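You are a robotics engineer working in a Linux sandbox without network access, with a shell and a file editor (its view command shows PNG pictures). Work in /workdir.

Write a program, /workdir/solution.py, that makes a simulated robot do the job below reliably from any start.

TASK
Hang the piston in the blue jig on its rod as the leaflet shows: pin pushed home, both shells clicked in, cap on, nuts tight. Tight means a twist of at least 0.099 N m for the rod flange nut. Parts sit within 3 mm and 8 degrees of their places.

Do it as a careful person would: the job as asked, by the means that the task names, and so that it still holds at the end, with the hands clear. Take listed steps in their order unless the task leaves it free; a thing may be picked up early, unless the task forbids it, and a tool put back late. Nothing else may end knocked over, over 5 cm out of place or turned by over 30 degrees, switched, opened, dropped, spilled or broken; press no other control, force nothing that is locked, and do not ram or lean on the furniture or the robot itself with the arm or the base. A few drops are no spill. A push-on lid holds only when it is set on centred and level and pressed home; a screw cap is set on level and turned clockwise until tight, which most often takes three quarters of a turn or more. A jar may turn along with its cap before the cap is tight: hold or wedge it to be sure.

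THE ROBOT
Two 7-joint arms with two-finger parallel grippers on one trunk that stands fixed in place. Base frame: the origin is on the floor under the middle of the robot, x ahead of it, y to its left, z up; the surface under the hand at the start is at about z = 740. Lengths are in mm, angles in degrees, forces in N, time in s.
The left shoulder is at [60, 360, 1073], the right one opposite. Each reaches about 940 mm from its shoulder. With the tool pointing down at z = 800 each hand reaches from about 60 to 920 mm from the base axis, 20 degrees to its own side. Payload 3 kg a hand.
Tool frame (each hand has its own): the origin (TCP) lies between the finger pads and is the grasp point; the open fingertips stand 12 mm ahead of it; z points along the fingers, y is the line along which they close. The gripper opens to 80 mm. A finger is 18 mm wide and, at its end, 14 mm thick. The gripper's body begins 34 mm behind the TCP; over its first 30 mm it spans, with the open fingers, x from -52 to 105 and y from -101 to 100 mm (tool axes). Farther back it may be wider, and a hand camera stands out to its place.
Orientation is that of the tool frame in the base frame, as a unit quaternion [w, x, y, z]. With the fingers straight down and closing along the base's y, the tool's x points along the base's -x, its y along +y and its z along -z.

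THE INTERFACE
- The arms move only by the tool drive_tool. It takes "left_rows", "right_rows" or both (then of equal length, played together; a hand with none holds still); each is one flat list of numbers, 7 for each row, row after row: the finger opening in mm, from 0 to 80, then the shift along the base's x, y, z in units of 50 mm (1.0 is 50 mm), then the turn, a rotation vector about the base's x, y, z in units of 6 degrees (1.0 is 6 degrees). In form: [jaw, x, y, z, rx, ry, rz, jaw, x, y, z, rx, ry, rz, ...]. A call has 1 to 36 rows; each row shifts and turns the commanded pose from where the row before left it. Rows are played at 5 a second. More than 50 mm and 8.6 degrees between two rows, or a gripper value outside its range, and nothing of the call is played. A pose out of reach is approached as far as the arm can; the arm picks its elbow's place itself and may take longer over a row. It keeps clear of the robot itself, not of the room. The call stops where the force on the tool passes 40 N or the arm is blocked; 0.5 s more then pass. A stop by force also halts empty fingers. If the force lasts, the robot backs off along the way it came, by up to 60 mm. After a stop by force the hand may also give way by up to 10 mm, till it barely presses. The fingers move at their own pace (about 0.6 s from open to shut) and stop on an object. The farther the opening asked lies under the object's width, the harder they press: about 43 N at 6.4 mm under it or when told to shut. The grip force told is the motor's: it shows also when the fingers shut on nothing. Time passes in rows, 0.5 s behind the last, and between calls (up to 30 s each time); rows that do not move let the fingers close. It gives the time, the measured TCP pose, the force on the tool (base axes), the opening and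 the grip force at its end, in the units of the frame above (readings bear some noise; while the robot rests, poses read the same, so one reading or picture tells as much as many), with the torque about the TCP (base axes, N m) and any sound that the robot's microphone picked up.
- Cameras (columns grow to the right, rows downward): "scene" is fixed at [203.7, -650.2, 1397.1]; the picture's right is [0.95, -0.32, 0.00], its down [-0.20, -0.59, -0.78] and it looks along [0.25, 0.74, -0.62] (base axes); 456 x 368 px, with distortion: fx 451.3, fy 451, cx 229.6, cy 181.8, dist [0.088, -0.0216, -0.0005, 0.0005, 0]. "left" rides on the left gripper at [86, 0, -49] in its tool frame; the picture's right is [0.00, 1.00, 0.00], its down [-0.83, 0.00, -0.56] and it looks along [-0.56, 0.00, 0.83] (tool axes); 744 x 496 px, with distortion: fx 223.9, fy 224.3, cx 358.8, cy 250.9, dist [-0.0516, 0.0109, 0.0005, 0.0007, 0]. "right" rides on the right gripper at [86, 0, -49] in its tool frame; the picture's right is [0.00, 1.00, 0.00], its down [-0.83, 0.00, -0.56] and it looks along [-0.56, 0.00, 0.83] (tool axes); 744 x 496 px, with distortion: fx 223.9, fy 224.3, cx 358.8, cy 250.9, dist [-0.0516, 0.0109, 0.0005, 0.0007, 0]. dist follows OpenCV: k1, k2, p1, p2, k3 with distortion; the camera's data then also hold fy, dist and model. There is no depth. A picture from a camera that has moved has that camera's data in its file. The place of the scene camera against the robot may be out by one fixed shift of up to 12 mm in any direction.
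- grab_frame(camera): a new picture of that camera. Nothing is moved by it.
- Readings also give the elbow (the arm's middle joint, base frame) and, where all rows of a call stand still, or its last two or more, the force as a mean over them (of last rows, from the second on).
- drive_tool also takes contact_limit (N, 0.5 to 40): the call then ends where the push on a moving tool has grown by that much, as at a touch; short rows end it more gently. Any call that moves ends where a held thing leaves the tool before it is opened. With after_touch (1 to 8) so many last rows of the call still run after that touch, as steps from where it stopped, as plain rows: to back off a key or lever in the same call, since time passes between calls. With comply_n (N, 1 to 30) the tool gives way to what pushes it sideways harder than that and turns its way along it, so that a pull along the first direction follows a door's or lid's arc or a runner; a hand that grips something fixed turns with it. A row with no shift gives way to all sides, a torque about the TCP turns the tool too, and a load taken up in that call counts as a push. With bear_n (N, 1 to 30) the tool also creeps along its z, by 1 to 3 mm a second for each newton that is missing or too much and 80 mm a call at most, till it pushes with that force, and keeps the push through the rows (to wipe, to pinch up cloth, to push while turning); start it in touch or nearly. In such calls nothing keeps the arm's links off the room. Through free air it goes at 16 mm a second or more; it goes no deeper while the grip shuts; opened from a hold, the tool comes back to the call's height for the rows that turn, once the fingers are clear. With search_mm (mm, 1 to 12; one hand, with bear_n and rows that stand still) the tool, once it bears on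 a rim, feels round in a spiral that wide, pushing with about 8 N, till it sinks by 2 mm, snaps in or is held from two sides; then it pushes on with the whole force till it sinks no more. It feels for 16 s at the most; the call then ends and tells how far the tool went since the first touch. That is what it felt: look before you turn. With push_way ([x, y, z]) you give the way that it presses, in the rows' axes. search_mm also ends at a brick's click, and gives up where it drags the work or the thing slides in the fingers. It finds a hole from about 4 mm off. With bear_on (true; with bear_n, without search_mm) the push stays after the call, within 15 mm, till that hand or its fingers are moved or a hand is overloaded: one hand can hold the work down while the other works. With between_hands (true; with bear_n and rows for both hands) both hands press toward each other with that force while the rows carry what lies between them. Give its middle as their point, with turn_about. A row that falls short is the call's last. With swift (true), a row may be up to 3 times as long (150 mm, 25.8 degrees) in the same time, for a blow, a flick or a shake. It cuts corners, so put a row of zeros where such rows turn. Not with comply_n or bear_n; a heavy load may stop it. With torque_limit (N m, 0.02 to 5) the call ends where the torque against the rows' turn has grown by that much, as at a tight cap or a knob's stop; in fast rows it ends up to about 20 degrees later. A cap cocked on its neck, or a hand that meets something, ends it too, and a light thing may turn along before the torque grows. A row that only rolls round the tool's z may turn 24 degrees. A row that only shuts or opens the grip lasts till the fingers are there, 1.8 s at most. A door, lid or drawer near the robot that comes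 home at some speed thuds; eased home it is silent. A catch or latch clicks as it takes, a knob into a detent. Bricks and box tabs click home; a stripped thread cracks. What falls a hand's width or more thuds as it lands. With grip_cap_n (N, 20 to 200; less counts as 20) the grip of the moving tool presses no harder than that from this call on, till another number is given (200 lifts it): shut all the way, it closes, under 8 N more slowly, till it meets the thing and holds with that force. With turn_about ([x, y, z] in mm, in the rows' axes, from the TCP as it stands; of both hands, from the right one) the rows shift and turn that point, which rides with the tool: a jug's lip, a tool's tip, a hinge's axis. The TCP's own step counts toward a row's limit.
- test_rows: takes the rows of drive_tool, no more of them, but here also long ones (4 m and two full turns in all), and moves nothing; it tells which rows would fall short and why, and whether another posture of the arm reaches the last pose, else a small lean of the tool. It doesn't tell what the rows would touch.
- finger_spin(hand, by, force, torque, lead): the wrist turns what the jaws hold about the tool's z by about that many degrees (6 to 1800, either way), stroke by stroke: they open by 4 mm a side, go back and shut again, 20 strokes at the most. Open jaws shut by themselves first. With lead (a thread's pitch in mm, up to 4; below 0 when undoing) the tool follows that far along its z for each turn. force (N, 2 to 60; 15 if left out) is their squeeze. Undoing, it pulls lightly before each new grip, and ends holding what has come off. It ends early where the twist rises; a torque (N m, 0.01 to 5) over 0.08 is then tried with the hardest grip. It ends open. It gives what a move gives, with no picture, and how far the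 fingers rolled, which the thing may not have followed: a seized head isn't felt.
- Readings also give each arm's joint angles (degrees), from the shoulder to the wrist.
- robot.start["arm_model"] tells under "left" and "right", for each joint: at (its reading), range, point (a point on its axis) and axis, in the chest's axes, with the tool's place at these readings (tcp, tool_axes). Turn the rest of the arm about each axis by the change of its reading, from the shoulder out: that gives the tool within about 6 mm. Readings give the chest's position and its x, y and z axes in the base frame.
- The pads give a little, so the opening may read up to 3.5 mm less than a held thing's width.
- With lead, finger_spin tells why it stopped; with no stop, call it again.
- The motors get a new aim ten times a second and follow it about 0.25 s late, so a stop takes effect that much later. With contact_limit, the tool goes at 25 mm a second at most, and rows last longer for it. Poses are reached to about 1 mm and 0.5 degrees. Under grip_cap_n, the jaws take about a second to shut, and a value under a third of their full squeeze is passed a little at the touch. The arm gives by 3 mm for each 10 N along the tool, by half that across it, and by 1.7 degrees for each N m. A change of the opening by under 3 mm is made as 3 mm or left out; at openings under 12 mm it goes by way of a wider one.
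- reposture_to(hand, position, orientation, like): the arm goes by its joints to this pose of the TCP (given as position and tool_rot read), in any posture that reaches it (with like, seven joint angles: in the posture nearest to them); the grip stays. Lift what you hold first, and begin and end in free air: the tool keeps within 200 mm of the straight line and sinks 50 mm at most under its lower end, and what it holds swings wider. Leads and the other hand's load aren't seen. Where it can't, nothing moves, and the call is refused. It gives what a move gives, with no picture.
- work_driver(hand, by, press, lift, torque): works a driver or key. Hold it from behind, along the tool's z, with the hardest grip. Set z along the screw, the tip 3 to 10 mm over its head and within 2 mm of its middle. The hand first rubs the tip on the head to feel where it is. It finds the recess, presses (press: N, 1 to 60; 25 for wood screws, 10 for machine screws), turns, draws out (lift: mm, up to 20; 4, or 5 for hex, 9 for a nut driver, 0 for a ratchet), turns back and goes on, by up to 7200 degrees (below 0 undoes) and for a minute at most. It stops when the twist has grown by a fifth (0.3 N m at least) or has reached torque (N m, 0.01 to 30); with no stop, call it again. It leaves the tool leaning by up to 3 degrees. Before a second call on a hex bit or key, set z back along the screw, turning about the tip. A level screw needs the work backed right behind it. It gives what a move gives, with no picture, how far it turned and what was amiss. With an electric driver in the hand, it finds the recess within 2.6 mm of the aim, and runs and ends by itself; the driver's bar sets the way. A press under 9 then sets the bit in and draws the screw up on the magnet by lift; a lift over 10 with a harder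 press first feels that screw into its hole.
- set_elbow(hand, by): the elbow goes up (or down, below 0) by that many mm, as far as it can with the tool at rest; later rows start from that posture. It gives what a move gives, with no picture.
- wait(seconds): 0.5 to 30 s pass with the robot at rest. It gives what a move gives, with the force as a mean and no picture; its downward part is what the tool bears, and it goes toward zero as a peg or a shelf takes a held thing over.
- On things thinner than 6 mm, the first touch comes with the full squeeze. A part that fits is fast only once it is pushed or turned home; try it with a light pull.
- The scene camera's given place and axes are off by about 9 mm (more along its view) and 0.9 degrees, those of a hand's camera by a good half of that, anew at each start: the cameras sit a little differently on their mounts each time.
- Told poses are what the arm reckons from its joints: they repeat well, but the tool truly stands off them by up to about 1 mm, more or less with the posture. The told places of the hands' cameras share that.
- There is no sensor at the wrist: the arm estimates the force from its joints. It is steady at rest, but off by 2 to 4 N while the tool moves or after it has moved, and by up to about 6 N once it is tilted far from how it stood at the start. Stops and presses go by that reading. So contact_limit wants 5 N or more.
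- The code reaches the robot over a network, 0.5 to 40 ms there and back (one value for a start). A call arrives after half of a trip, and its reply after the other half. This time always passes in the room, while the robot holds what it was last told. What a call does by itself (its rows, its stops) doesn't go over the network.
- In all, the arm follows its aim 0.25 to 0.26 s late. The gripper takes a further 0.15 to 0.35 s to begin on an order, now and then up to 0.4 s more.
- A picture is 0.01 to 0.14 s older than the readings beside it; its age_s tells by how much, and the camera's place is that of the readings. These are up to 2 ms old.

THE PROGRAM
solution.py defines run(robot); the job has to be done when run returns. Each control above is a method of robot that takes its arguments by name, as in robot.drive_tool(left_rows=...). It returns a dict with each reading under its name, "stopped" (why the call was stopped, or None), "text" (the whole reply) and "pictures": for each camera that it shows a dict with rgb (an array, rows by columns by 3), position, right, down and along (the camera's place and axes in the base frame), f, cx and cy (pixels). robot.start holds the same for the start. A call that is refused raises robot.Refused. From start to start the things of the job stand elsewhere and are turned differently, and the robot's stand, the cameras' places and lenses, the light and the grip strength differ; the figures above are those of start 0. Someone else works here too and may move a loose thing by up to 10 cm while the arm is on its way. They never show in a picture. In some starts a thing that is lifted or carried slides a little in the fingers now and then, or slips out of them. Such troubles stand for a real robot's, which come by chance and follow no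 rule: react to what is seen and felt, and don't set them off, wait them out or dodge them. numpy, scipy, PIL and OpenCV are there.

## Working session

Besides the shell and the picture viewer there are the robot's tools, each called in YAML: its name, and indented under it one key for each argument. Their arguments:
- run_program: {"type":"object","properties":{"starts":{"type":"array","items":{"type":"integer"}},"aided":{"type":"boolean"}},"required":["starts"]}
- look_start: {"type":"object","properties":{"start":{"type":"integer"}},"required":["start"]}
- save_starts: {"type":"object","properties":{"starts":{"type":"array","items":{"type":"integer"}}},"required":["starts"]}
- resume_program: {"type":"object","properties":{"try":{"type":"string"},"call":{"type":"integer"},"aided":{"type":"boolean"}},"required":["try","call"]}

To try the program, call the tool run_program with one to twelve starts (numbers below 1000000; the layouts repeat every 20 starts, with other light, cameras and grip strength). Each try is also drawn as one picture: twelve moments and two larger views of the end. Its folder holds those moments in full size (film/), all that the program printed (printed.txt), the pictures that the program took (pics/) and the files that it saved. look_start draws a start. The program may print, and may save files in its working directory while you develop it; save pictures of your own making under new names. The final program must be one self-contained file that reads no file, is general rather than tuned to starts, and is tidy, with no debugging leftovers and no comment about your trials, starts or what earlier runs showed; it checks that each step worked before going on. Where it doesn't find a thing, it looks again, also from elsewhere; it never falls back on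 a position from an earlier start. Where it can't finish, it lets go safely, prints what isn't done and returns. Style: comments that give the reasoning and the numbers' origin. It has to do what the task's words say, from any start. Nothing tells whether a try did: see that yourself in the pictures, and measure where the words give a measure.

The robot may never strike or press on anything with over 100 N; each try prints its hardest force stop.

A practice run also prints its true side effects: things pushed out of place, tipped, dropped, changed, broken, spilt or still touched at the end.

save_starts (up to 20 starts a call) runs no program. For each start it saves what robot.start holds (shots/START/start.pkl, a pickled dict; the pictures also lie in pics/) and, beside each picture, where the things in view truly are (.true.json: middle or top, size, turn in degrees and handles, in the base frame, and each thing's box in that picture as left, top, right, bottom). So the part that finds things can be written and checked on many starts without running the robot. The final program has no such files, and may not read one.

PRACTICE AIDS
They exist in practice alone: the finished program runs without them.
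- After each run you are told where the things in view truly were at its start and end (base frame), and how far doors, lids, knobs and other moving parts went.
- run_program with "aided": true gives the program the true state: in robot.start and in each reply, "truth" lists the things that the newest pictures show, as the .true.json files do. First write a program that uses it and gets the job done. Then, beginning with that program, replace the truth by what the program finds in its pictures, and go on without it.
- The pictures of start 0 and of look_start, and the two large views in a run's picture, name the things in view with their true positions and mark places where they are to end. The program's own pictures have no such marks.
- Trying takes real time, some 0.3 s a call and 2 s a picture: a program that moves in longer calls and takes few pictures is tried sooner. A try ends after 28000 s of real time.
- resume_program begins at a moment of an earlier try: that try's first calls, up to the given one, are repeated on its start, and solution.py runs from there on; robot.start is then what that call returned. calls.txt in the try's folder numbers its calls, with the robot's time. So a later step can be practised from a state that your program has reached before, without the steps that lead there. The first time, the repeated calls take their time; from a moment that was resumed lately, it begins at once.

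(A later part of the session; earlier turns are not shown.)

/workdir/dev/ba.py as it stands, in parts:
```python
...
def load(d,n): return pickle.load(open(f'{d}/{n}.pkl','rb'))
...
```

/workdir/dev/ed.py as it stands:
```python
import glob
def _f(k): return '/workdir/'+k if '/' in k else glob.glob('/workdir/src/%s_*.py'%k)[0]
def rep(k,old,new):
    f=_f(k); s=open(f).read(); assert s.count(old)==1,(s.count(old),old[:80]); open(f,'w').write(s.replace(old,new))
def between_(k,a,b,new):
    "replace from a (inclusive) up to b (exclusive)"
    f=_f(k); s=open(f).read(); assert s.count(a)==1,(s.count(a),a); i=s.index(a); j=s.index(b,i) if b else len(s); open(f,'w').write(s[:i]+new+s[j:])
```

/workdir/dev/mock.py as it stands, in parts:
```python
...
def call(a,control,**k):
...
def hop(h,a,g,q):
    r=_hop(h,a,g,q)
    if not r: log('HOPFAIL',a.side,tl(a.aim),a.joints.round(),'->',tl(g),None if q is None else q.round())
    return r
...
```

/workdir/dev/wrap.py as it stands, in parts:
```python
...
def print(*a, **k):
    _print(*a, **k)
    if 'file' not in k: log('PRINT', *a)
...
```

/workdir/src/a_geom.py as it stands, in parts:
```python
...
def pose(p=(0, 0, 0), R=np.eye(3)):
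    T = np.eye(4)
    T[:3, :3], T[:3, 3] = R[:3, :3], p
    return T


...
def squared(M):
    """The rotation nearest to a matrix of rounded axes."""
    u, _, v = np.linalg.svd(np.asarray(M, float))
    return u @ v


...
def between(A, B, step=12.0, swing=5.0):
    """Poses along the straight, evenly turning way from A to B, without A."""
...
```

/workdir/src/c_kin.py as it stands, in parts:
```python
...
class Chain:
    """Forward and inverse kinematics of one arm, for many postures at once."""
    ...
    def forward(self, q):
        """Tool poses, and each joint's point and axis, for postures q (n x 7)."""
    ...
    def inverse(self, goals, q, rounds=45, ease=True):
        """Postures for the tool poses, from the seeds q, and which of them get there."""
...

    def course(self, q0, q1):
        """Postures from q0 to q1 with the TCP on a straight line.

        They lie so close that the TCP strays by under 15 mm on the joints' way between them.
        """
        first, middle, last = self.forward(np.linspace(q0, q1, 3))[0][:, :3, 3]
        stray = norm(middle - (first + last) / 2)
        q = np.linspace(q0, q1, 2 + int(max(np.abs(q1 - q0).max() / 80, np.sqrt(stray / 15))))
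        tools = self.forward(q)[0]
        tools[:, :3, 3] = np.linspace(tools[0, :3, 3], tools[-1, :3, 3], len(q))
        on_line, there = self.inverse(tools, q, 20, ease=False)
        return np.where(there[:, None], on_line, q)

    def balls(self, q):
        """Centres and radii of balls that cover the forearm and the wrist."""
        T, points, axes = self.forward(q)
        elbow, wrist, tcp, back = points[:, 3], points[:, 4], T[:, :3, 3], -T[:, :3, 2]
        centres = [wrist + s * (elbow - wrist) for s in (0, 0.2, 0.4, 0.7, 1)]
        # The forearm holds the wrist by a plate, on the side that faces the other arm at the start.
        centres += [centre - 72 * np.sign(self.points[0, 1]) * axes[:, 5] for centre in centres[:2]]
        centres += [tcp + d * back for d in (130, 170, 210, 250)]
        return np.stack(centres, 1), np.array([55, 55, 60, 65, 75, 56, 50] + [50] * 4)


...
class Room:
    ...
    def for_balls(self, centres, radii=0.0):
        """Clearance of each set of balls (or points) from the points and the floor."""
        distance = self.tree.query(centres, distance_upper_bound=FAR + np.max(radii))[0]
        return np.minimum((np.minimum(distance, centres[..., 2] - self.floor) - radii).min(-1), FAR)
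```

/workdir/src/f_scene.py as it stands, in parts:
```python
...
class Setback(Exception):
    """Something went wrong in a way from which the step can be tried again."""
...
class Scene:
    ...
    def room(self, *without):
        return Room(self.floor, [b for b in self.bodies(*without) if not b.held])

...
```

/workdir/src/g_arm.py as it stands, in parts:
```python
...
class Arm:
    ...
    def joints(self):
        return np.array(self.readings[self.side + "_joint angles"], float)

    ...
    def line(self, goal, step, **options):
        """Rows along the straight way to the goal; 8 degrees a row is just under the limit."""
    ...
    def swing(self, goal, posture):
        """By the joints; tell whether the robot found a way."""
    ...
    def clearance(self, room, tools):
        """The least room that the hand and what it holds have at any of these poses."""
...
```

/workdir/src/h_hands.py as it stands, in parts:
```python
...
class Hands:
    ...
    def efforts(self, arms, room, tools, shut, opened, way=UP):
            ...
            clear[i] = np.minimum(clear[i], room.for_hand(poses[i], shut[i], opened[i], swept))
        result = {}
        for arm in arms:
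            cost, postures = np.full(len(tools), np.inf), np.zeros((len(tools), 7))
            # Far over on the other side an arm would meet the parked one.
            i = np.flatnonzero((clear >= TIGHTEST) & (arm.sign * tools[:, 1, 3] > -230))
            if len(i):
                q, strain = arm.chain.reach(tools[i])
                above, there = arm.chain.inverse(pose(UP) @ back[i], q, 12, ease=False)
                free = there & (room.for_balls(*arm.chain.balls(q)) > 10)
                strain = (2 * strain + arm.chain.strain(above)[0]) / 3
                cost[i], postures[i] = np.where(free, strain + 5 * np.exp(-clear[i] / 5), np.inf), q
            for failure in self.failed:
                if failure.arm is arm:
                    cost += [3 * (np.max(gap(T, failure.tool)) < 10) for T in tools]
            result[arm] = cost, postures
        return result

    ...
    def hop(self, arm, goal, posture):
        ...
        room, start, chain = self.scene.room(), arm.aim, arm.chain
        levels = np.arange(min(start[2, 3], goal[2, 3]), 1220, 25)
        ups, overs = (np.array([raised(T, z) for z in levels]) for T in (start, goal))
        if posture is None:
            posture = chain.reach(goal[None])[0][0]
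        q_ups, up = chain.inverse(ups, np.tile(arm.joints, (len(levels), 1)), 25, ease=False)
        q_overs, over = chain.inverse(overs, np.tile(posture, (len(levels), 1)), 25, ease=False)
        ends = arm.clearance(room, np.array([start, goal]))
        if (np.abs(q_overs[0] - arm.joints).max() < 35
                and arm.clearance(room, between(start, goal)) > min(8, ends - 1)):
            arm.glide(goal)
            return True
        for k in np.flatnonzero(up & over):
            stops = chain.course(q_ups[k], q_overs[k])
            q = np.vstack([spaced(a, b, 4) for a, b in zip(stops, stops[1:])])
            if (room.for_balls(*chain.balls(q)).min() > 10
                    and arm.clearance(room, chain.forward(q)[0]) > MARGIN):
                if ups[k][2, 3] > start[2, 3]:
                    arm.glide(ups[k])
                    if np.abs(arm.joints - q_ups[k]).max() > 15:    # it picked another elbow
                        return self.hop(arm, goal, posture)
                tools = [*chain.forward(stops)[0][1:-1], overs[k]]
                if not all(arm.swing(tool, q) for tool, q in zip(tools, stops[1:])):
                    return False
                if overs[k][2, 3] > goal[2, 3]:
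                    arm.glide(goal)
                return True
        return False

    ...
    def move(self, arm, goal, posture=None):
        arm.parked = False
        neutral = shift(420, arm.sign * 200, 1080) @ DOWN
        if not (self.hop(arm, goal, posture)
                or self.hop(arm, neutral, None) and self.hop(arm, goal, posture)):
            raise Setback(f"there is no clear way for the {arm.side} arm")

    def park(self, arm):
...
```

```bash
cd /workdir && sed -n '1058,1070p' runs/028_start26/log.txt | grep -v "view [0-9]" | cut -c1-420; echo; sed -n '340,359p' runs/028_start22/log.txt | grep -v "view [0-9]" | cut -c1-200; echo; sed -n '506,528p' runs/028_start22/log.txt | grep -v "view [0-9]" | cut -c1-200; grep -h "fixtures\|calibrate" runs/028_start26/log.txt runs/028_start22/log.txt | cut -c1-200
```

```text
  #823 t1432 r repos [581.8, -61.0, 917.3] w 29.4 F [0.7, -1.9, -0.9] J [4, 26, 30, 108, -21, 57, -51]    
  #824 t1434 r repos [508.8, -94.9, 863.5] w 29.4 F [-0.4, -1.2, 0.7] J [-20, 28, 52, 126, -36, 49, -109]    
  #825 t1436 r repos [436.4, -127.5, 810.9] w 29.4 F [-0.4, -0.7, 0.0] J [-40, 37, 63, 142, -63, 37, -163]    
  #827 t1438 r repos [354.8, -155.0, 810.5] w 29.4 F [0.4, -1.6, -0.3] J [-45, 23, 66, 158, -61, 24, -120]    
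  #829 t1440 r drive [436.5, -128.4, 800.1] w 29.4 F [0.0, -1.6, -0.2] J [-34, 34, 57, 142, -61, 33, -124]    
  locate second nut half (25, 25): [435.9, -125.4, 748.3] up [0.47, 0.87, 0.14] score 0.45 LEAN TRUE-est [-0.9, 0.4, -2.3] tilt 90 yaw 104.0 (cpu 3s)
  #831 t1444 r repos [440.9, -106.3, 801.1] w 29.4 F [0.5, 0.0, 1.7] J [-1, 31, 39, 127, -40, 59, -68]    
  #832 t1446 r repos [446.5, -85.5, 800.8] w 29.4 F [0.4, -0.2, -0.8] J [30, 38, 15, 109, -30, 80, -10]    
  #834 t1448 r drive [460.7, -94.9, 795.2] w 29.4 F [-0.1, 0.0, 0.6] J [26, 42, 12, 102, -17, 84, -1]  stopped in row 5 (right hand): the arm was blocked; the commanded pose is now the measured one {'the right wrist leant on something, up to 10 N': ''} 

  #268 t422 l drive [285.2, -9.2, 808.3] w 31.2 F [-0.5, -1.5, -2.8] J [3, 39, 57, 129, -45, 66, -166]    
  #269 t425 l repos [280.3, 2.0, 817.1] w 31.2 F [-0.9, -1.3, -0.7] J [-13, 34, 65, 142, -48, 45, -103]    
  #270 t427 l repos [274.4, 13.2, 826.9] w 31.2 F [-0.5, -2.5, -0.5] J [-26, 33, 68, 152, -54, 24, -40]    
  #272 t429 l repos [271.1, 17.8, 816.3] w 31.2 F [0.7, -2.1, -0.5] J [-26, 41, 70, 148, -55, 37, -79]    
  locate silver shell half (25, 25): [282.8, 14.2, 751.0] up [-0.0, 0.2, 0.98] score 0.63  TRUE-est [0.2, 0.8, -0.0] tilt 11 yaw -80.0 
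 PICK silver shell left grip 0 open 31 cost 13.1 [265.5, 11.3, 772.4] tilt 11 yaw -170
  #274 t431 l drive [273.9, 12.4, 816.4] w 31.2 F [-0.3, -1.8, -1.9] J [-25, 42, 69, 147, -55, 38, -80]    
  #275 t434 l drive{'contact_limit': 8.0} [266.1, 11.8, 771.7] w 31.2 F [-0.8, -0.6, 1.5] J [-16, 45, 58, 145, -62, 33, -75]    
  #276 t435 l drive [266.0, 11.8, 771.6] w 16.9 F [-0.7, -0.5, 1.5] J [-16, 45, 58, 145, -62, 33, -75]    
  #277 t436 l drive [265.4, 11.8, 817.6] w 16.9 F [-1.1, -1.8, -1.0] J [-25, 41, 70, 148, -54, 37, -79]    
 CHOSE to fit the silver shell: left #0 cost 4.3 [543.7, 161.5, 781.2] tilt 0 yaw -18 
 #278 t438 l drive [266.1, 12.0, 992.1] w 16.9 F [0.6, -1.0, -0.4] J [-52, 46, 110, 146, -37, 63, -84]    
 #279 t439 l repos [358.5, 65.8, 992.4] w 16.9 F [0.3, -2.3, 0.0] J [-60, 27, 104, 135, -16, 70, -50]    
 #280 t439 l repos [358.5, 65.8, 992.4] w 16.9 F [0.3, -2.3, 0.0] J [-60, 27, 104, 135, -16, 70, -50] like [-38, -3, 68, 130, 6, 67, -16]   refused: it found no way there; nothing moved
 HOP FAILED to [542.6, 175.9, 817.8] tilt 0 yaw 22 
 #281 t439 l repos [358.5, 65.8, 992.4] w 16.9 F [0.3, -2.3, 0.0] J [-60, 27, 104, 135, -16, 70, -50] like [-37, -14, 72, 128, 10, 85, -43]   refused: it found no way there; nothing moved
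 HOP FAILED to [420.0, 200.0, 1080.0] tilt 0 yaw -0 
PRINT Setback: there is no clear way for the left arm

  locate cap half (25, 25): [482.2, 239.6, 754.0] up [0.0, -0.0, -1.0] score 0.64  TRUE-est [-0.2, 1.4, -0.0] tilt 0 yaw -100.0 (cpu 2s)
 PICK cap left grip 0 open 36 cost 20.3 [511.7, 234.6, 761.0] tilt 0 yaw 170
  #390 t610 l drive [511.5, 234.6, 806.2] w 35.9 F [-0.7, -0.8, 0.1] J [-49, 37, 58, 138, -60, 36, -133]    
  #391 t614 l drive{'contact_limit': 8.0} [512.0, 234.3, 761.9] w 35.9 F [1.4, -0.7, 0.7] J [-42, 42, 49, 135, -67, 34, -128]    
  #392 t615 l drive [511.8, 234.6, 761.6] w 22.0 F [1.0, -0.3, 0.6] J [-42, 42, 49, 135, -67, 33, -128]    
  #393 t616 l drive [511.1, 234.8, 806.1] w 22.0 F [-0.8, -0.9, -3.9] J [-49, 37, 58, 138, -60, 36, -133]    
 PUT DOWN cap
  drop cost 13.2 at [466.6, 236.9, 778.5] tool tilt 90 yaw 10 up [0.0, 1.0, 0.0] 
  #394 t619 l drive [511.1, 234.2, 1106.6] w 22.0 F [-1.6, -2.0, -3.2] J [-92, 37, 118, 128, -33, 74, -148]    
  #395 t620 l repos [501.9, 235.6, 1105.5] w 22.0 F [-1.1, -2.1, -3.6] J [-78, 23, 116, 124, -50, 95, -132]    
  #396 t620 l repos [501.9, 235.6, 1105.5] w 22.0 F [-1.1, -2.1, -3.6] J [-78, 23, 116, 124, -50, 95, -132] like [-21, -24, 55, 141, -54, 67, -121]   refused: it found no way there; nothing moved
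  HOP FAILED to [472.9, 238.0, 853.6] tilt 90 yaw 10 
  #397 t620 l repos [501.9, 235.6, 1105.5] w 22.0 F [-1.1, -2.1, -3.6] J [-78, 23, 116, 124, -50, 95, -132] like [-48, -13, 75, 120, -18, 91, -102]   refused: it found no way there; nothing moved
  HOP FAILED to [420.0, 200.0, 1080.0] tilt 0 yaw -0 
PRINT Setback: there is no clear way for the left arm
RECOVER
 PUT DOWN cap
  drop cost 13.6 at [468.3, 246.3, 778.5] tool tilt 90 yaw -30 up [0.0, 1.0, 0.0] 
  #398 t623 l repos [495.0, 237.5, 1042.2] w 22.0 F [-1.5, -2.9, -1.0] J [-43, 31, 66, 102, -10, 109, -109]    
  #399 t625 l repos [487.7, 239.0, 979.2] w 22.0 F [0.6, 0.8, 1.6] J [-48, 48, 51, 107, 26, 107, -66]    
  #400 t627 l repos [481.2, 241.8, 916.2] w 22.0 F [1.4, 0.3, 1.8] J [-53, 43, 36, 135, 70, 91, -39]    
  #401 t629 l repos [473.4, 242.7, 853.1] w 22.0 F [0.0, 1.6, -0.4] J [-43, 30, 35, 162, 140, 85, -17]    
 calibrate True jig [599.9, 100.3, 740.0] piston [600.1, 100.2, 782.8] 0.70 0.53 mounts [array([ 0.9,  4.2,  0.2, -0.2, -0.4,  0.4]), array([-2.1, -0.8, -0.6,  0.1, -0.3,  0.1])] 
 fixtures [('leaflet', '[748.4, 147.7, 740.0]', 0.67), ('tray', '[630.0, -329.6, 740.0]', 0.65), ('board', '[631.9, -110.8, 740.0]', 0.53)] (cpu 20s)
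 fixtures [('leaflet', '[748.4, 147.9, 740.0]', 0.67), ('tray', '[630.2, -329.9, 740.0]', 0.67), ('board', '[634.8, -110.5, 740.0]', 0.56)] (cpu 13s)
 calibrate True jig [450.4, 49.3, 740.0] piston [450.5, 49.2, 782.9] 0.71 0.55 mounts [array([ 0.6,  3.7,  7.1,  0.1, -0.5,  0.1]), array([  7.3,   0.8, -12.7,  -0.1,  -0. ,   0.1])] 
 fixtures [('leaflet', '[605.5, 43.0, 740.0]', 0.57), ('tray', '[479.9, -379.8, 740.0]', 0.66), ('board', '[419.7, -126.7, 740.0]', 0.58)] (cpu 19s)
```

```bash
cd /workdir && grep -h "refused" runs/*/log.txt | sed -E 's/ F \[[^]]*\]//; s/ t[0-9]+ / /; s/refused: //' | cut -c1-190 | sort -u -k2 | head -40; grep -c "repos" runs/028*/log.txt; cat dev/lay.py | head -30; python3 - <<'E'
import pickle
d=pickle.load(open('/workdir/shots/0/start.pkl','rb'))
print(d['arm_model']['left'])
E
```

```text
PRINT Setback: a move was refused (it found no way there; nothing moved)
 #84 l repos [292.4, 266.0, 975.7] w 22.6 J [-11, -41, 38, 163, 16, 74, -32] like [40, -7, 1, 152, -153, 35, -196]   SETBACK a move was refused (it found no way there; nothing moved)
 #67 l repos [315.1, 205.7, 976.2] w 22.6 J [-10, -34, 46, 156, 14, 69, -40] like [40, -7, 2, 152, -153, 34, -196]   SETBACK a move was refused (it found no way there; nothing moved)
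 #281 l repos [358.5, 65.8, 992.4] w 16.9 J [-60, 27, 104, 135, -16, 70, -50] like [-37, -14, 72, 128, 10, 85, -43]   it found no way there; nothing moved
 #280 l repos [358.5, 65.8, 992.4] w 16.9 J [-60, 27, 104, 135, -16, 70, -50] like [-38, -3, 68, 130, 6, 67, -16]   it found no way there; nothing moved
 #301 l repos [368.9, 82.2, 959.7] w 16.7 J [-61, 20, 105, 139, -22, 64, 6] like [-34, 0, 65, 134, -1, 58, 15]   it found no way there; nothing moved
 #302 l repos [368.9, 82.2, 959.7] w 16.7 J [-61, 20, 105, 139, -22, 64, 6] like [-39, -19, 75, 132, 9, 78, -8]   it found no way there; nothing moved
  #108 l repos [418.0, -18.2, 965.2] w 58.4 J [142, 28, -89, 144, 17, 21, 41] like [88, 10, -37, 123, -7, 62, 0]   it found no way there; nothing moved
  #396 l repos [501.9, 235.6, 1105.5] w 22.0 J [-78, 23, 116, 124, -50, 95, -132] like [-21, -24, 55, 141, -54, 67, -121]   it found no way there; nothing moved
  #397 l repos [501.9, 235.6, 1105.5] w 22.0 J [-78, 23, 116, 124, -50, 95, -132] like [-48, -13, 75, 120, -18, 91, -102]   it found no way there; nothing moved
runs/028_start21/log.txt:116
runs/028_start22/log.txt:147
runs/028_start25/log.txt:145
runs/028_start26/log.txt:349
runs/028_start27/log.txt:191
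runs/028_start28/log.txt:134
import json,glob,pickle
for s in range(20):
    T={}
    for c in ['scene','right','left']:
        d=json.load(open(f'shots/{s}/pics/000_{c}.true.json'))
        for t in d['things']:
            k=(t['name'],tuple(t['centre']))
            T.setdefault(k,t)
    P=[t for t in T.values() if t['name']=='new piston'][0]
    st=pickle.load(open(f'shots/{s}/start.pkl','rb'))
    o=f"{s:2d} P{P['centre']}{P['yaw']} "
    for nm,ab in [('short connecting rod','rod'),('short wrist pin','pin'),('rod cap','cap'),('copper bearing shell','cu'),('silver bearing shell','ag'),('rod flange nut','n'),('shell board','brd'),('leaflet','lf')]:
        for t in T.values():
            if t['name']==nm:
                o+=f"{ab}({t['centre'][0]-P['centre'][0]:.0f},{t['centre'][1]-P['centre'][1]:.0f};{t['yaw']:.0f}{'' if t['tilt'] in (0,90) else ' TILT %d z%d'%(t['tilt'],t['centre'][2])}) "
    print(o.replace('.0',''))
    print('      ',set(t['name'] for t in T.values())-{'short connecting rod','short wrist pin','rod cap','copper bearing shell','silver bearing shell','rod flange nut','shell board','leaflet','new piston','scrap tray','wear plate'} or '',st['left_position'],st['right_position'],st['left_tool_rot'],st['right_tool_rot'])
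{'at': [7.12, -14.75, 8.48, 138.85, 2.6, 55.73, 13.84], 'range': [[-164.0, 164.0], [-99.0, 99.0], [-164.0, 164.0], [6.0, 174.0], [-164.0, 164.0], [-33.0, 179.0], [-209.0, 119.0]], 'point': [[60.0, 360.0, 0.0], [60.0, 360.0, 0.0], [-19.8, 370.0, 305.6], [57.0, 348.1, 326.4], [409.3, 257.4, 178.5], [409.3, 257.4, 178.5], [494.8, 236.3, 71.5]], 'axis': [[0.0, 0.0, -1.0], [0.1239, 0.9923, 0.0], [0.2527, -0.0315, -0.967], [0.264, 0.9638, 0.0375], [-0.8027, 0.198, 0.5625], [0.2394, 0.9709, 0.0], [-0.0006, 0.0002, 1.0]], 'slides': [False, False, False, False, False, False, False], 'tcp': [494.9, 236.3, -28.5], 'tool_axes': [[-1.0, 0.0001, -0.0006], [0.0001, 1.0, -0.0002], [0.0006, -0.0002, -1.0]]}
```

```bash
cd /workdir && cat > dev/t_rep.py <<'E'
exec(open('/workdir/dev/common.py').read())
import re
st=pickle.load(open('/workdir/shots/0/start.pkl','rb'))
chest=pose(st["chest position"],squared(np.array(st["chest axes"]).T)); ch={s[0]:Chain(st['arm_model'][s],chest) for s in('left','right')}
R=[]
for f in sorted(glob.glob('/workdir/runs/02[3-8]*/log.txt')):
    last={}
    for l in open(f):
        m=re.match(r' *#(\d+) t\d+ (.) (\w+).* J (\[[^]]*\]) (like (\[[^]]*\]))?',l)
        if not m: continue
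        q=np.array(eval(m[4])); like=np.array(eval(m[6])) if m[6] else q
        if m[3]=='repos' and m[2] in last: R.append((f.split('/')[-2],m[1],m[2],last[m[2]],like,q,'refused' in l))
        last[m[2]]=q
print(len(R),sum(r[6] for r in R))
for r in R:
    a,b=r[3],r[4]
    if r[6] or np.abs(r[5]-b).max()>12 or (a[2]>95 and abs(a[2]-b[2])>25) :
        T,P,_=ch[r[2]].forward(np.linspace(a,b,11)); 
        print(*r[:3],a,b,'REFUSED' if r[6] else ('got %s'%r[5] if np.abs(r[5]-b).max()>12 else 'ok'),'sink %.0f'%(min(T[0,2,3],T[-1,2,3])-T[:,2,3].min()),'to',T[-1,:3,3].round())
E
python3 dev/t_rep.py | cut -c1-200 | head -60
```

```text
2683 7
023_start2 124 l [ -64   24  100  141  -21   86 -116] [-33   1  66 138  -1  86 -61] ok sink 15 to [328. 187. 946.]
023_start2 185 l [ -64   24   99  141  -20   86 -116] [-36   1  69 138  -1  86 -60] ok sink 14 to [329. 187. 947.]
025_start14 108 l [142  28 -89 144  17  21  41] [ 88  10 -37 123  -7  62   0] REFUSED sink 49 to [400. -20. 966.]
025_start4 34 l [-27 -67 -28 169 -27  77 -31] [  3 -32   5 149  -1  74  17] got [-28 -63 -22 167 -22  76 -29] sink 0 to [ 387.  322. 1063.]
025_start4 35 l [-28 -63 -22 167 -22  76 -29] [ 10 -28  13 145   7  63  18] got [-24 -59 -18 165 -18  74 -24] sink 0 to [ 419.  199. 1078.]
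026_start21 566 l [ -72   30  107  138  -35   58 -129] [-29  22  62 114 -12  61 -62] ok sink 13 to [551.  68. 999.]
026_start22 199 l [147  11 -98 152  -1  22  27] [ 52   1  -3 165  13 -18  -6] got [ 81   1 -33 165   9 -19  -3] sink 37 to [375.  49. 905.]
026_start22 212 l [152  60 -82 151  76  29   8] [ 82 -10 -51 135   8  70  32] got [107  28 -68 133  35  58  18] sink 81 to [ 398.  115. 1001.]
026_start22 249 r [-30  18 101 136 -38  53 -74] [ 18  11  32 120  -8  51 -75] ok sink 24 to [434.  69. 984.]
026_start25 109 l [ -89   44  116  146  -29   75 -128] [ -27   17   71  120  -37   88 -102] ok sink 41 to [ 465.  126. 1002.]
027_start27 189 l [  6   1  -2 141 -33  51 -26] [ 14   0  36 153 -24  49 -14] got [ 28   0  21 153 -24  49 -14] sink 0 to [310. 124. 863.]
028_start22 280 l [-60  27 104 135 -16  70 -50] [-38  -3  68 130   6  67 -16] REFUSED sink 31 to [448. 122. 990.]
028_start22 281 l [-60  27 104 135 -16  70 -50] [-37 -14  72 128  10  85 -43] REFUSED sink 24 to [ 379.  112. 1022.]
028_start22 301 l [-61  20 105 139 -22  64   6] [-34   0  65 134  -1  58  15] REFUSED sink 25 to [455. 126. 961.]
028_start22 302 l [-61  20 105 139 -22  64   6] [-39 -19  75 132   9  78  -8] REFUSED sink 16 to [ 387.  121. 1002.]
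028_start22 315 l [-59  27  98 132 -15  82 -96] [-21   9  48 121   0  80 -34] ok sink 28 to [463. 147. 989.]
028_start22 339 l [  4  -4  10 124   3  85   4] [-22   0  52 121  -4  99 -66] got [ 13   0  17 120  -4  99 -66] sink 3 to [ 404.  179. 1047.]
028_start22 396 l [ -78   23  116  124  -50   95 -132] [ -21  -24   55  141  -54   67 -121] REFUSED sink 79 to [ 493.  237. 1108.]
028_start22 397 l [ -78   23  116  124  -50   95 -132] [ -48  -13   75  120  -18   91 -102] REFUSED sink 35 to [ 472.  222. 1094.]
028_start22 398 l [ -78   23  116  124  -50   95 -132] [ -43   31   66  102  -10  109 -109] ok sink 0 to [ 498.  235. 1045.]
028_start22 441 l [   9   -9   12  149   73   50 -125] [  5   3  37 129  25  58 -61] got [ 18   3  24 129  26  59 -61] sink 1 to [393. -16. 985.]
028_start27 69 l [ 18  -5  13 148  -4  40 -41] [ -14    1   44  139   -4   54 -101] got [   8    1   23  139   -3   54 -102] sink 3 to [439. 148. 926.]
028_start27 86 l [ 12   1  19 150   4  34  27] [ 28   1  -5 151  48  35  57] got [  8   1  15 151  47  34  57] sink 2 to [430. 166. 878.]
028_start27 94 l [ 12  -6  19 149  -2  40 -42] [ -17    1   48  140   -3   54 -102] got [  13    1   18  139   -2   54 -103] sink 2 to [427. 144. 921.]
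028_start27 103 l [ -78   18  110  134  -12   70 -154] [ -31   19   77  120  -31   84 -118] ok sink 0 to [ 446.   88. 1002.]
028_start27 444 l [ -7  25  14 128  46  62 -30] [-19  35  30 114  15  78 -92] got [-15  29  25 121  24  69 -74] sink 0 to [493. 194. 849.]
```

```bash
cd /workdir && cat > dev/o1.py <<'E'
exec(open('/workdir/dev/common.py').read())
st=pickle.load(open('/workdir/shots/0/start.pkl','rb'))
chest=pose(st["chest position"],squared(np.array(st["chest axes"]).T)); ch={s[0]:Chain(st['arm_model'][s],chest) for s in('left','right')}
for q in ([30,38,15,109,-30,80,-10],[26,42,12,102,-17,84,-1]):
    q=np.array([q],float); T,P,A=ch['r'].forward(q); print(T[0].round(2)); print(P[0].round()); print(ch['r'].balls(q)[0][0].round())
E
python3 dev/o1.py; sed -n '1050,1057p;1069p' runs/028_start26/log.txt | cut -c1-200; grep -n "leant" runs/*/log.txt | cut -c1-150; tail -12 runs/028_start26/printed.txt | cut -c1-200; grep -n "#*834 \|^834" runs/028_start26/calls.txt | cut -c1-200
```

```text
[[ -0.2   -0.96  -0.2  445.43]
 [ -0.66   0.28  -0.7  -82.58]
 [  0.72  -0.01  -0.69 798.5 ]
 [  0.     0.     0.     1.  ]]
[[  60. -360. 1073.]
 [  60. -360. 1073.]
 [ 228. -263. 1322.]
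 [ 272. -213. 1273.]
 [ 454.    8. 1004.]
 [ 454.    8. 1004.]
 [ 465.  -13.  868.]]
[[ 454.    8. 1004.]
 [ 417.  -36. 1058.]
 [ 381.  -80. 1112.]
 [ 327. -146. 1192.]
 [ 272. -213. 1273.]
 [ 388.   37.  994.]
 [ 352.   -8. 1048.]
 [ 471.    8.  888.]
 [ 479.   36.  916.]
 [ 487.   64.  944.]
 [ 494.   91.  971.]]
[[ -0.46  -0.76  -0.46 464.08]
 [ -0.51   0.65  -0.56 -99.84]
 [  0.73  -0.03  -0.69 791.5 ]
 [  0.     0.     0.     1.  ]]
[[  60. -360. 1073.]
 [  60. -360. 1073.]
 [ 250. -267. 1308.]
 [ 296. -226. 1254.]
 [ 518.  -27.  997.]
 [ 518.  -27.  997.]
 [ 510.  -44.  860.]]
[[ 518.  -27.  997.]
 [ 473.  -67. 1049.]
 [ 429. -106. 1100.]
 [ 363. -166. 1177.]
 [ 296. -226. 1254.]
 [ 464.   21.  994.]
 [ 419.  -19. 1046.]
 [ 524.  -27.  881.]
 [ 543.   -4.  908.]
 [ 561.   18.  935.]
 [ 579.   41.  963.]]
  #818 t1398 r drive [599.8, 24.0, 949.7] w 79.8 F [1.3, 0.1, 0.3] J [29, 33, 15, 90, -33, 72, -53]    
  view 201
  #820 t1401 r repos [654.8, -27.1, 971.1] w 79.8 F [-0.6, -0.8, 0.4] J [21, 29, 10, 93, -5, 58, 3]    
  view 202
 fixtures [('leaflet', '[748.4, 147.9, 740.0]', 0.67), ('tray', '[630.2, -329.9, 740.0]', 0.67), ('board', '[634.8, -110.5, 740.0]', 0.56)] (cpu 13s)
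 locate second nut half (260, 360): [436.3, -127.5, 746.0] up [-0.0, 0.0, 1.0] score 0.36  TRUE-est [-1.3, 2.5, 0.0] tilt 90 yaw 104.0 (cpu 15s)
 APPROACH second nut to_go [12.9 23.9 34.9]
  #822 t1430 r drive [654.8, -27.0, 971.1] w 29.4 F [-0.4, -0.6, 0.3] J [21, 29, 10, 93, -6, 58, 3]    
  view 206
runs/025_start4/log.txt:24:  #22 t26 l drive [194.9, 561.3, 997.0] w 80.0 F [1.1, -2.8, 0.1] J [-26, -66, -35, 174, -34, 71, -28]  stopped in row 3 (l
runs/025_start4/log.txt:28: #23 t27 l drive [193.9, 562.2, 996.8] w 80.0 F [0.3, -0.8, 0.4] J [-26, -66, -35, 174, -34, 71, -28]  stopped in row 1 (le
runs/025_start4/log.txt:32: #24 t28 l drive [193.8, 562.2, 996.8] w 80.0 F [0.3, -0.4, 0.4] J [-26, -66, -35, 174, -34, 71, -28]   {'the left forearm 
runs/025_start4/log.txt:34: #26 t30 r drive [200.1, -559.9, 959.4] w 80.0 F [1.7, -0.8, 0.9] J [-4, -84, -61, 174, -60, 87, -10]   {'the left forearm 
runs/025_start4/log.txt:36: #28 t32 l drive [193.0, 563.6, 1017.3] w 80.0 F [-0.5, 0.0, -0.9] J [-28, -66, -30, 172, -29, 73, -31]  stopped in row 2 (
runs/025_start4/log.txt:45: #34 t38 l repos [209.6, 557.7, 1051.0] w 80.0 F [0.3, -0.5, -1.3] J [-28, -63, -22, 167, -22, 76, -29] like [3, -32, 5, 14
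runs/025_start4/log.txt:47: #35 t39 l repos [241.2, 545.2, 1063.2] w 80.0 F [-1.2, 0.4, -0.7] J [-24, -59, -18, 165, -18, 74, -24] like [10, -28, 13, 
runs/025_start4/log.txt:52: #36 t42 l drive [205.6, 561.8, 996.4] w 80.0 F [0.3, -1.6, -0.5] J [-29, -60, -28, 174, -28, 66, -28]  stopped in row 3 (l
runs/025_start4/log.txt:57: #37 t43 l drive [201.3, 563.2, 995.4] w 80.0 F [0.4, -0.2, -0.7] J [-26, -62, -31, 174, -32, 68, -25]  stopped in row 1 (l
runs/025_start4/log.txt:62: #38 t43 l drive [200.6, 563.2, 994.9] w 80.0 F [-0.1, -1.5, 1.0] J [-26, -62, -32, 174, -33, 68, -25]  stopped in row 1 (l
runs/025_start4/log.txt:67: #39 t44 l drive [200.1, 563.9, 994.1] w 80.0 F [-0.4, -1.6, -1.1] J [-26, -62, -32, 174, -33, 68, -25]  stopped in row 1 (
runs/026_start23/log.txt:388:  #307 t490 r drive{'contact_limit': 8.0} [631.1, -193.1, 773.1] w 28.6 F [3.3, 0.2, -0.2] J [44, 40, -26, 115, 34, 31, -
runs/026_start23/log.txt:391: #308 t491 r drive [622.3, -193.8, 798.7] w 28.6 F [3.2, 0.1, -0.1] J [46, 36, -29, 117, 30, 35, -6]   {'the right forear
runs/028_start26/log.txt:1070:  #834 t1448 r drive [460.7, -94.9, 795.2] w 29.4 F [-0.1, 0.0, 0.6] J [26, 42, 12, 102, -17, 84, -1]  stopped in row 5 
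Setback: the cap slipped out of the fingers
Setback: the second nut would not lie as it should
Setback: the second nut would not lie as it should
Setback: the second nut is no longer where it was seen
Setback: the right arm was stopped (stopped in row 5 (right hand): the arm was blocked; the commanded pose is now th)
Setback: the second nut would not lie as it should
Setback: the second nut is no longer where it was seen
Not done: tighten the second nut; turn the piston square again
calls 1016 views 258 time 1729 cpu 485
834:834 1448.1 s drive_tool
```

```bash
cd /workdir && python3 - <<'E'
exec(open('/workdir/dev/ed.py').read())
between_('c','    def course(self','    def balls(self','''    def course(self, q0, q1, halvings=3):
        """Postures from q0 to q1 with the TCP on a straight line.

        They lie so close that the TCP strays by under 15 mm on the joints' way between them.
        """
        q = np.linspace(q0, q1, 3)
        first, middle, last = self.forward(q)[0]
        halfway = pose((first + last)[:3, 3] / 2, middle)
        if not halvings or gap(middle, halfway)[0] < 15 and np.abs(q1 - q0).max() < 80:
            return [q0, q1]
        on_line, there = self.inverse(halfway[None], q[1:2], 20, ease=False)
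        mid = on_line[0] if there[0] else q[1]
        return self.course(q0, mid, halvings - 1)[:-1] + self.course(mid, q1, halvings - 1)

''')
rep('h','''                above, there = arm.chain.inverse(pose(UP) @ back[i], q, 12, ease=False)
                free = there & (room.for_balls(*arm.chain.balls(q)) > 10)
''','''                behind = arm.chain.inverse(back[i], q, 8, ease=False)[0]
                above, free = arm.chain.inverse(pose(UP) @ back[i], behind, 8, ease=False)
                for posture in (q, behind, above):
                    free &= room.for_balls(*arm.chain.balls(posture)) > 10
''')
rep('h','''        if (np.abs(q_overs[0] - arm.joints).max() < 35
                and arm.clearance(room, between(start, goal)) > min(8, ends - 1)):
''','''        wrist = room.for_balls(*chain.balls(np.linspace(arm.joints, q_overs[0], 6)))
        if (np.abs(q_overs[0] - arm.joints).max() < 35 and wrist.min() > min(8, wrist[0] - 1)
                and arm.clearance(room, between(start, goal)) > min(8, ends - 1)):
''')
rep('h','''            stops = chain.course(q_ups[k], q_overs[k])
''','''            stops = np.array(chain.course(q_ups[k], q_overs[k]))
''')
rep('h','''        if not (self.hop(arm, goal, posture)
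                or self.hop(arm, neutral, None) and self.hop(arm, goal, posture)):
            raise Setback(f"there is no clear way for the {arm.side} arm")
''','''        if self.hop(arm, goal, posture):
            return
        # With its elbow swung far out the arm finds few ways by its joints.
        arm.call("set_elbow", hand=arm.side, by=100)
        if not (self.hop(arm, goal, posture)
                or self.hop(arm, neutral, None) and self.hop(arm, goal, posture)):
            raise Setback(f"there is no clear way for the {arm.side} arm")
''')
E
cat dev/mock.py | head -120; cat dev/m2.sh
```

```text
# mock.py STARTS [seed] [slip prob]: planning only, perfect vision, kinematic robot
import sys,os
src=open('/workdir/dev/common.py').read(); exec(src)
import io,contextlib,traceback
st0=pickle.load(open('/workdir/shots/0/start.pkl','rb'))
rng=np.random.default_rng(int(sys.argv[2]) if len(sys.argv)>2 else 0); SLIP=float(sys.argv[3]) if len(sys.argv)>3 else 0
V=int(os.environ.get('V',0)); L=[]; S={}
def log(*a):
    L.append(' '.join(str(x) for x in a))
    if V: print(L[-1],file=sys.stderr)
def tl(T): return '%s t%.0f y%.0f'%(T[:3,3].round().astype(int).tolist(),angle(T[:3,2],(0,0,-1)),np.degrees(np.arctan2(-T[1,0],-T[0,0])))
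class Rob:
    Refused=KeyError
    def __init__(s): s.start=dict(st0)
def setarm(a,T,q,w=None):
    x,y,z,ww=Rotation.from_matrix(T[:3,:3]).as_quat(); r=a.readings; h=a.side
    r[h+'_position']=T[:3,3].tolist(); r[h+'_tool_rot']=[ww,x,y,z]; r[h+'_joint angles']=q
    if w is not None: r[h+'_width']=w
def call(a,control,**k):
    S['calls']+=1; T=a.tool; q=a.joints; stop=''
    if control=='reposture_to':
        w,*v=k['orientation']; T=pose(k['position'],Rotation.from_quat([*v,w]).as_matrix()); q,ok=a.chain.inverse(T[None],np.array([k['like']]),20,ease=False); q=q[0]
        if not ok[0]: log('REPOSTURE unreachable',tl(T)); return 'refused'
        setarm(a,T,q)
    elif control=='finger_spin':
        setarm(a,shift(0,0,-3)@T,q,20); a.readings['fingers rolled']=2100; return 'the torque asked for'
    else:
        rows=np.reshape(k[a.side+'_rows'],(-1,7)); d=rows[:,1:4].sum(0)*50; w=rows[:,4:].sum(0)*6
        G=pose(T[:3,3]+d,turn(w)@T[:3,:3])
        if norm(d)+norm(w)>0:
            for P in between(T,G,40,10):
                q,ok=a.chain.inverse(P[None],q[None],10); q=q[0]
            if not ok[0]: log('SHORT',a.side,tl(G),q.round()); G=a.chain.forward(q[None])[0][0]
            S['worst']=max(S['worst'],a.chain.strain(q[None])[0][0])
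        jaw=rows[0,0]; setarm(a,G,q,max(jaw,S['grip']) if jaw==0 else jaw)
        if jaw>0 and S.get('shut'): S['grip']=0
        S['shut']=jaw==0
        if S.get('touch') and 'contact_limit' in k and abs(d[2]+8)<.1: stop='as much as was asked'; setarm(a,shift(0,0,5)@G,q)
        if k.get('contact_limit',0)>(33 if os.environ.get('LU') else 20): a.sounds.append('snap')
        if a.part and 'contact_limit' not in k and d[2]>30 and rng.random()<SLIP:
            part,a.part,a.aim=a.part,None,a.tool; part.lose(a.tool); setarm(a,G,q,0); S['grip']=0; raise Setback('slip '+part.name)
    return stop
Arm.call=call
Arm.look=lambda a:None
_pick=Hands.pick
def pick(h,p,o):
    S['grip']=p.kind.width[o.index]; S['shut']=0; S['picks'].append(p.name[0]+o.arm.side[0]+'*'*int(o.opened>p.kind.width[o.index]+p.kind.slack[o.index]+1)); log('PICK',p.name,o.arm.side,'grip',o.index//len(p.kind.twins),'cost %.1f'%o.cost,tl(o.tool)); _pick(h,p,o)
Hands.pick=pick
_drag=Hands.drag
def drag(h,p,r):
    S['drag']=p.body.T; m=p.middle; S['picks'].append('DRAG'); S['touch']=1
    try: _drag(h,p,r)
    finally: S['touch']=0
    log('WHY dragged',p.name,(p.last-m).round(),h.chosen.arm.side,tl(h.chosen.tool),'%.1f'%h.chosen.cost)
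Hands.drag=drag
_ch=Hands.choose
def choose(h,p,*a): o=_ch(h,p,*a); log('CHOSE',p,o.arm.side,o.index,'cost %.1f'%o.cost,tl(o.tool),o.posture.round()); return o
Hands.choose=choose
_bg=Hands.best_grip
def bg(h,p,T,r,*a):
    o=_bg(h,p,T,r,*a)
    if V and T is p.body.T:
        log(' best',p.name,(p.middle-h.scene.beside_jig(0,0)).round(),o and '%s %d %.1f %s'%(o.arm.side,o.index,o.cost,tl(o.tool)))
    if not o and T is p.body.T and not S.get('why'):
        S['why']=1
        k=p.kind; tools=T@k.grips; room=h.scene.room(p.body); op=k.width+k.slack; hh=hand_height(tools,op)-740
        i=np.flatnonzero((hh>=.8)&np.isfinite(np.minimum(r.after,np.min(list(r.finals.values()),0))))
        cl=room.for_hand(tools[i],k.width[i],op[i]); log('WHY',p.name,(p.middle-h.scene.beside_jig(0,0)).round(),'yaw',turn_of(T).round(),len(i))
        names={id(b):n for n,b in h.scene.fixed.items()}; names.update({id(q.body):q.name for q in h.scene.loose})
        for j in i[np.argsort(-cl)[:0]]:
            t=tools[j][None]; back=t@shift(0,0,-STAND_OFF)
            def who(P,sw=0):
                c=[(Room(740,[b]).for_hand(P,k.width[j],op[j],sw).min(),names[id(b)][:7]) for b in h.scene.bodies(p.body)]; return '%.1f %s'%min(c)
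            up=lambda e:np.vstack([shift(0,0,z)@e for z in (0,30,60,100,150)])
            qs=[a.chain.reach(t) for a in h.arms]
            log('WHY  g%d'%(j//len(k.twins)),tl(t[0]),'| at',who(t),'| swept',who(t,45),'| up',who(up(pose(UP/2)@t)),'| backup',who(up(back)),'| strain',[float(round(q[1][0],1)) for q in qs],'balls',[round(room.for_balls(*a.chain.balls(q[0]))[0]) for a,q in zip(h.arms,qs)])
    return o
Hands.best_grip=bg
_hop=Hands.hop
def hop(h,a,g,q):
    r=_hop(h,a,g,q)
    if not r: log('HOPFAIL',a.side,tl(a.aim),a.joints.round(),'->',tl(g),None if q is None else q.round())
    return r
Hands.hop=hop
Hands.check_grip=lambda *a:None
def refit(b,*a): b.score=.6; return b
def dropped(sc,part,at):
    for k in range(200):
        rest=part.kind.rests[rng.integers(len(part.kind.rests))]
        T=shift(*(np.r_[at[:2]+rng.normal(0,8+k,2),740]))@rz(rng.uniform(0,360))@rest.T
        P=apply(T,part.solid.skin); r=sc.room()
        inside=any(p.contains(apply(inv(b.T),P)[:,:2]).any() for b in sc.fixed.values() for p in b.solid.prisms if p.floor)
        if not inside and r.tree.query(P)[0].min()>4: return part.lying(T,rest.prior)
def locate(sc,part,views,centre,half):
    if part.body is None and S.get('drag') is not None: T=S.pop('drag'); part.body=part.lying(pose(part.last-apply(T,part.solid.middle))@T,FLAT)
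    if part.body is None: part.body=dropped(sc,part,part.last); log('lies',part.name,part.middle.round(),part.body.T[2,:3].round(1))
    return True
Scene.locate=locate
LAY=json.load(open('/workdir/dev/layouts.json'))
def look_over(j):
    sc=j.scene; t=LAY[str(S['start']%20)]; P=shift(*t['piston'],740); sc.floor=740.
    sc.fixed={'jig':Body(JIG,P),'piston':Body(PISTON,P@shift(0,0,43)),'neighbour':Body(NEIGHBOUR,P),'tray':Body(TRAY,P@shift(30,-430,0)),
      'leaflet':Body(LEAFLET,shift(*t['leaflet'][:2],740)@rz(t['leaflet'][2])@shift(-98,0,0)),'board':Body(BOARD,shift(*t['board'][:2],740)@rz(t['board'][2]))}
    for p in sc.loose:
        if p.kind is PIN_KIND: T=sc.fixed['board'].T@PIN_ON_BOARD
        else:
            x,y,a=t[p.name]
            for k in range(60):
                T=shift(x,y,740+8*(k>30 and p.kind is SHELL_KIND))@rz((a+rng.normal(0,8)) if p.kind is ROD_KIND else rng.uniform(0,360))@p.kind.rests[0].T
                if sc.room().tree.query(apply(T,p.solid.skin))[0].min()>4: break
        p.body=p.lying(T,FLAT)
    for a in j.hands.arms: a.glide(raised(a.aim,1080))
    j.hands.travel(j.hands.arms[0],with_camera_at((520,80,1170),0,20)); j.hands.survey()
Job.look_over=look_over
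for s in eval(sys.argv[1]):
    rng=np.random.default_rng([s,int(sys.argv[2]) if len(sys.argv)>2 else 0]); L.clear(); S.update(why=0,start=s,calls=0,grip=0,picks=[],worst=0); t0=time.time(); out=io.StringIO()
    try:
        with contextlib.redirect_stdout(sys.stderr if V else out): j=Job(Rob()); TRIES=3+10*bool(SLIP); j.run()
    except Exception: out.write(traceback.format_exc()[-600:])
    msgs=[l for l in out.getvalue().splitlines() if 'slip' not in l]; cnt={m:msgs.count(m) for m in msgs}
#!/bin/bash
# m2.sh LISTA LISTB [seed] [slip]
cd /workdir; export OMP_NUM_THREADS=1
python3 dev/mock.py "$1" ${3:-1} ${4:-0} > /tmp/m0.txt 2>&1 &
python3 dev/mock.py "$2" ${3:-1} ${4:-0} > /tmp/m1.txt 2>&1; wait
cat /tmp/m0.txt /tmp/m1.txt | sed 's/Setback: //g; s/there is //g; s/| 1x Not done.*/FAILED/' | cut -c1-${W:-200}
```

```bash
cd /workdir && python3 - <<'E'
exec(open('/workdir/dev/ed.py').read())
rep('h','''        if self.hop(arm, goal, posture):
            return
        # With its elbow swung far out the arm finds few ways by its joints.
        arm.call("set_elbow", hand=arm.side, by=100)
''','')
rep('h','''                if not all(arm.swing(tool, q) for tool, q in zip(tools, stops[1:])):
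                    return False
''','''                if not all(arm.swing(tool, q) for tool, q in zip(tools, stops[1:])):
                    # With its elbow swung far out the robot finds few ways by the joints.
                    arm.call("set_elbow", hand=arm.side, by=100)
                    return False
''')
rep('dev/mock.py',"    elif control=='finger_spin':","    elif control=='set_elbow': pass\n    elif control=='finger_spin':")
E
time dev/m2.sh "range(10)" "range(10,20)" 3
```

```text
0 calls 336 18s rr pr pr cr cr sl sl cl cl fl sl worst 1.4 | 
      HOPFAIL right [464, -245, 802] t20 y-120 [ -32.   27.   48.  138.  -47.   50. -185.] -> [413, 29, 800] t36 y-30 [ 79.  41. -28. 107.  -1.  66.  88.]
1 calls 330 14s rl* pr cl cl sr sr cr cr fr sr* worst 1.3 | 
2 calls 429 23s rr rr pl cl* cl cl sl sr sr cl cl fl sl worst 2.2 | 1x no clear way for the left arm
      HOPFAIL left [490, 277, 841] t42 y-150 [ -34.   30.   37.  124.    6.   68. -149.] -> [408, 255, 818] t90 y140 [  55.   33.   -7.  164. -126.   97.   16.]
      HOPFAIL left [420, 200, 1080] t0 y-0 [ 10. -28.  13. 145.   7.  63.  18.] -> [408, 255, 818] t90 y140 [  55.   33.   -7.  164. -126.   97.   16.]
3 calls 409 20s rr pl cl cr cr sr sr sl cl cl fr fr sr* worst 1.5 | 
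4 calls 364 14s rl pr cr cr cr sr sr cr cl fr sl worst 1.0 | 1x no clear way for the right arm
      HOPFAIL right [750, -21, 953] t0 y90 [ 22.  49.   6.  62.  -5.  69. -62.] -> [744, 0, 953] t50 y-140 [  28.   48.  -15.   74. -107.  -26.  -77.]
      HOPFAIL right [420, -200, 1080] t0 y-0 [ 10. -28.  13. 145.   7.  63.  18.] -> [744, 0, 953] t50 y-140 [  28.   48.  -15.   74. -107.  -26.  -77.]
5 calls 409 27s rr pr pr cr cr cr sr sl cl cl fl fl DRAG sl worst 2.5 | 1x the left arm fell short
      HOPFAIL left [634, 266, 841] t42 y-170 [ -19.   55.   34.   78.  -12.   94. -154.] -> [555, 286, 818] t90 y105 [  80.   75.  -51.  150. -159.  101.   57.]
      SHORT left [555, 286, 818] t90 y68 [  79.   74.  -50.  150. -159.  101.   56.]
      SHORT left [555, 286, 818] t90 y111 [  79.   74.  -50.  150. -159.  101.   56.]
      WHY second nut [64. 21.  6.] yaw [  0.   0. 144.] 48
      WHY dragged second nut [23. 55.  0.] left [632, 115, 767] t35 y-20 1.6
6 calls 351 22s rl* pr cr* cr sl sl sl cl cl fl sl worst 1.4 | 
7 calls 370 19s rr pl cl cl cl cl* sr sr cr cr fl sl worst 1.4 | 
8 calls 363 24s rr pr cl cl cl sr* sr cr cl DRAG fl* sl worst 1.2 | 
      WHY first nut [89. 40.  6.] yaw [  0.   0. 145.] 48
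      WHY dragged first nut [-23.  55.   0.] left [707, 75, 766] t18 y-140 1.0
9 calls 393 23s rr* rl pr cr cr cr cr* sl sl cl cl fl sl worst 1.8 | 
10 calls 374 16s rl rl pl cl cl cl sr sl cl cl fl sr worst 1.7 | 
11 calls 416 26s rr pr DRAG cr cr cr sr sr sr cr cr fr sr worst 1.6 | 
      WHY copper shell [168.  -7.   9.] yaw [-0. 90.  0.] 28
      WHY dragged copper shell [-60.   0.   0.] right [780, -47, 772] t18 y120 2.0
12 calls 362 18s rl pr cr cr sr* sr sr cr cr fr sr worst 2.4 | 
13 calls 361 16s rr pl cr cr sr sr sl cl cl fr* sr worst 1.8 | 
14 calls 398 21s rr pl cl cl cl sl sr sr cr cr fr DRAG sr worst 1.5 | 
      WHY second nut [  0. -73.   6.] yaw [ 0.  0. 21.] 48
      WHY dragged second nut [ 42. -42.   0.] right [546, -84, 767] t35 y-100 1.8
15 calls 376 19s rl pr pr cr cr cr sr sr cr cl fl sr worst 1.1 | 
16 calls 355 17s rr pr cl cl cr sr* sr cr cr fl sl worst 1.9 | 
17 calls 1063 126s rr pr pr DRAG DRAG DRAG DRAG DRAG DRAG DRAG DRAG DRAG DRAG DRAG DRAG DRAG DRAG DRAG DRAG DRAG DRAG DRAG DRAG DRAG DRAG DRAG DRAG worst 1.3 | 3x the copper shell would not lie as it 
      WHY copper shell [119. -47.   9.] yaw [-23.  88.  23.] 28
      WHY dragged copper shell [ 0. 60.  0.] right [764, -27, 772] t18 y180 1.8
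      WHY dragged copper shell [  0. -60.   0.] right [726, 31, 772] t18 y140 4.5
      WHY dragged copper shell [ 0. 60.  0.] right [764, -27, 772] t18 y180 1.8
      WHY dragged copper shell [  0. -60.   0.] right [726, 31, 772] t18 y140 4.5
      WHY dragged copper shell [ 0. 60.  0.] right [764, -27, 772] t18 y180 1.8
      WHY dragged copper shell [  0. -60.   0.] right [726, 31, 772] t18 y140 4.5
      WHY dragged copper shell [ 0. 60.  0.] right [764, -27, 772] t18 y180 1.8
      WHY dragged copper shell [  0. -60.   0.] right [726, 31, 772] t18 y140 4.5
      WHY dragged copper shell [ 0. 60.  0.] right [764, -27, 772] t18 y180 1.8
      WHY dragged copper shell [  0. -60.   0.] left [750, 82, 772] t18 y40 4.6
      WHY dragged copper shell [ 0. 60.  0.] right [764, -27, 772] t18 y180 1.8
      WHY dragged copper shell [  0. -60.   0.] left [750, 82, 772] t18 y40 4.6
      WHY dragged copper shell [ 0. 60.  0.] right [764, -27, 772] t18 y180 1.8
      WHY dragged copper shell [  0. -60.   0.] left [750, 82, 772] t18 y40 4.6
      WHY dragged copper shell [ 0. 60.  0.] right [764, -27, 772] t18 y180 1.8
      WHY dragged copper shell [  0. -60.   0.] left [750, 82, 772] t18 y40 4.6
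      WHY dragged copper shell [ 0. 60.  0.] right [764, -27, 772] t18 y180 1.8
      WHY dragged copper shell [  0. -60.   0.] right [740, 27, 772] t18 y120 5.8
      WHY dragged copper shell [ 0. 60.  0.] right [764, -27, 772] t18 y180 1.8
      WHY dragged copper shell [  0. -60.   0.] right [740, 27, 772] t18 y120 5.8
      WHY dragged copper shell [ 0. 60.  0.] right [764, -27, 772] t18 y180 1.8
      WHY dragged copper shell [  0. -60.   0.] right [740, 27, 772] t18 y120 5.8
      WHY dragged copper shell [ 0. 60.  0.] right [764, -27, 772] t18 y180 1.8
      WHY dragged copper shell [  0. -60.   0.] right [740, 27, 772] t18 y120 5.8
18 calls 349 16s rr pr cr cr cr sl sl sl cl cl fl sl worst 1.5 | 
19 calls 373 18s rr pr pr cr cr cr sr sl cl cl fl sl sl worst 1.8 | 
real	4m53.049s
user	8m0.998s
sys	0m12.431s
```

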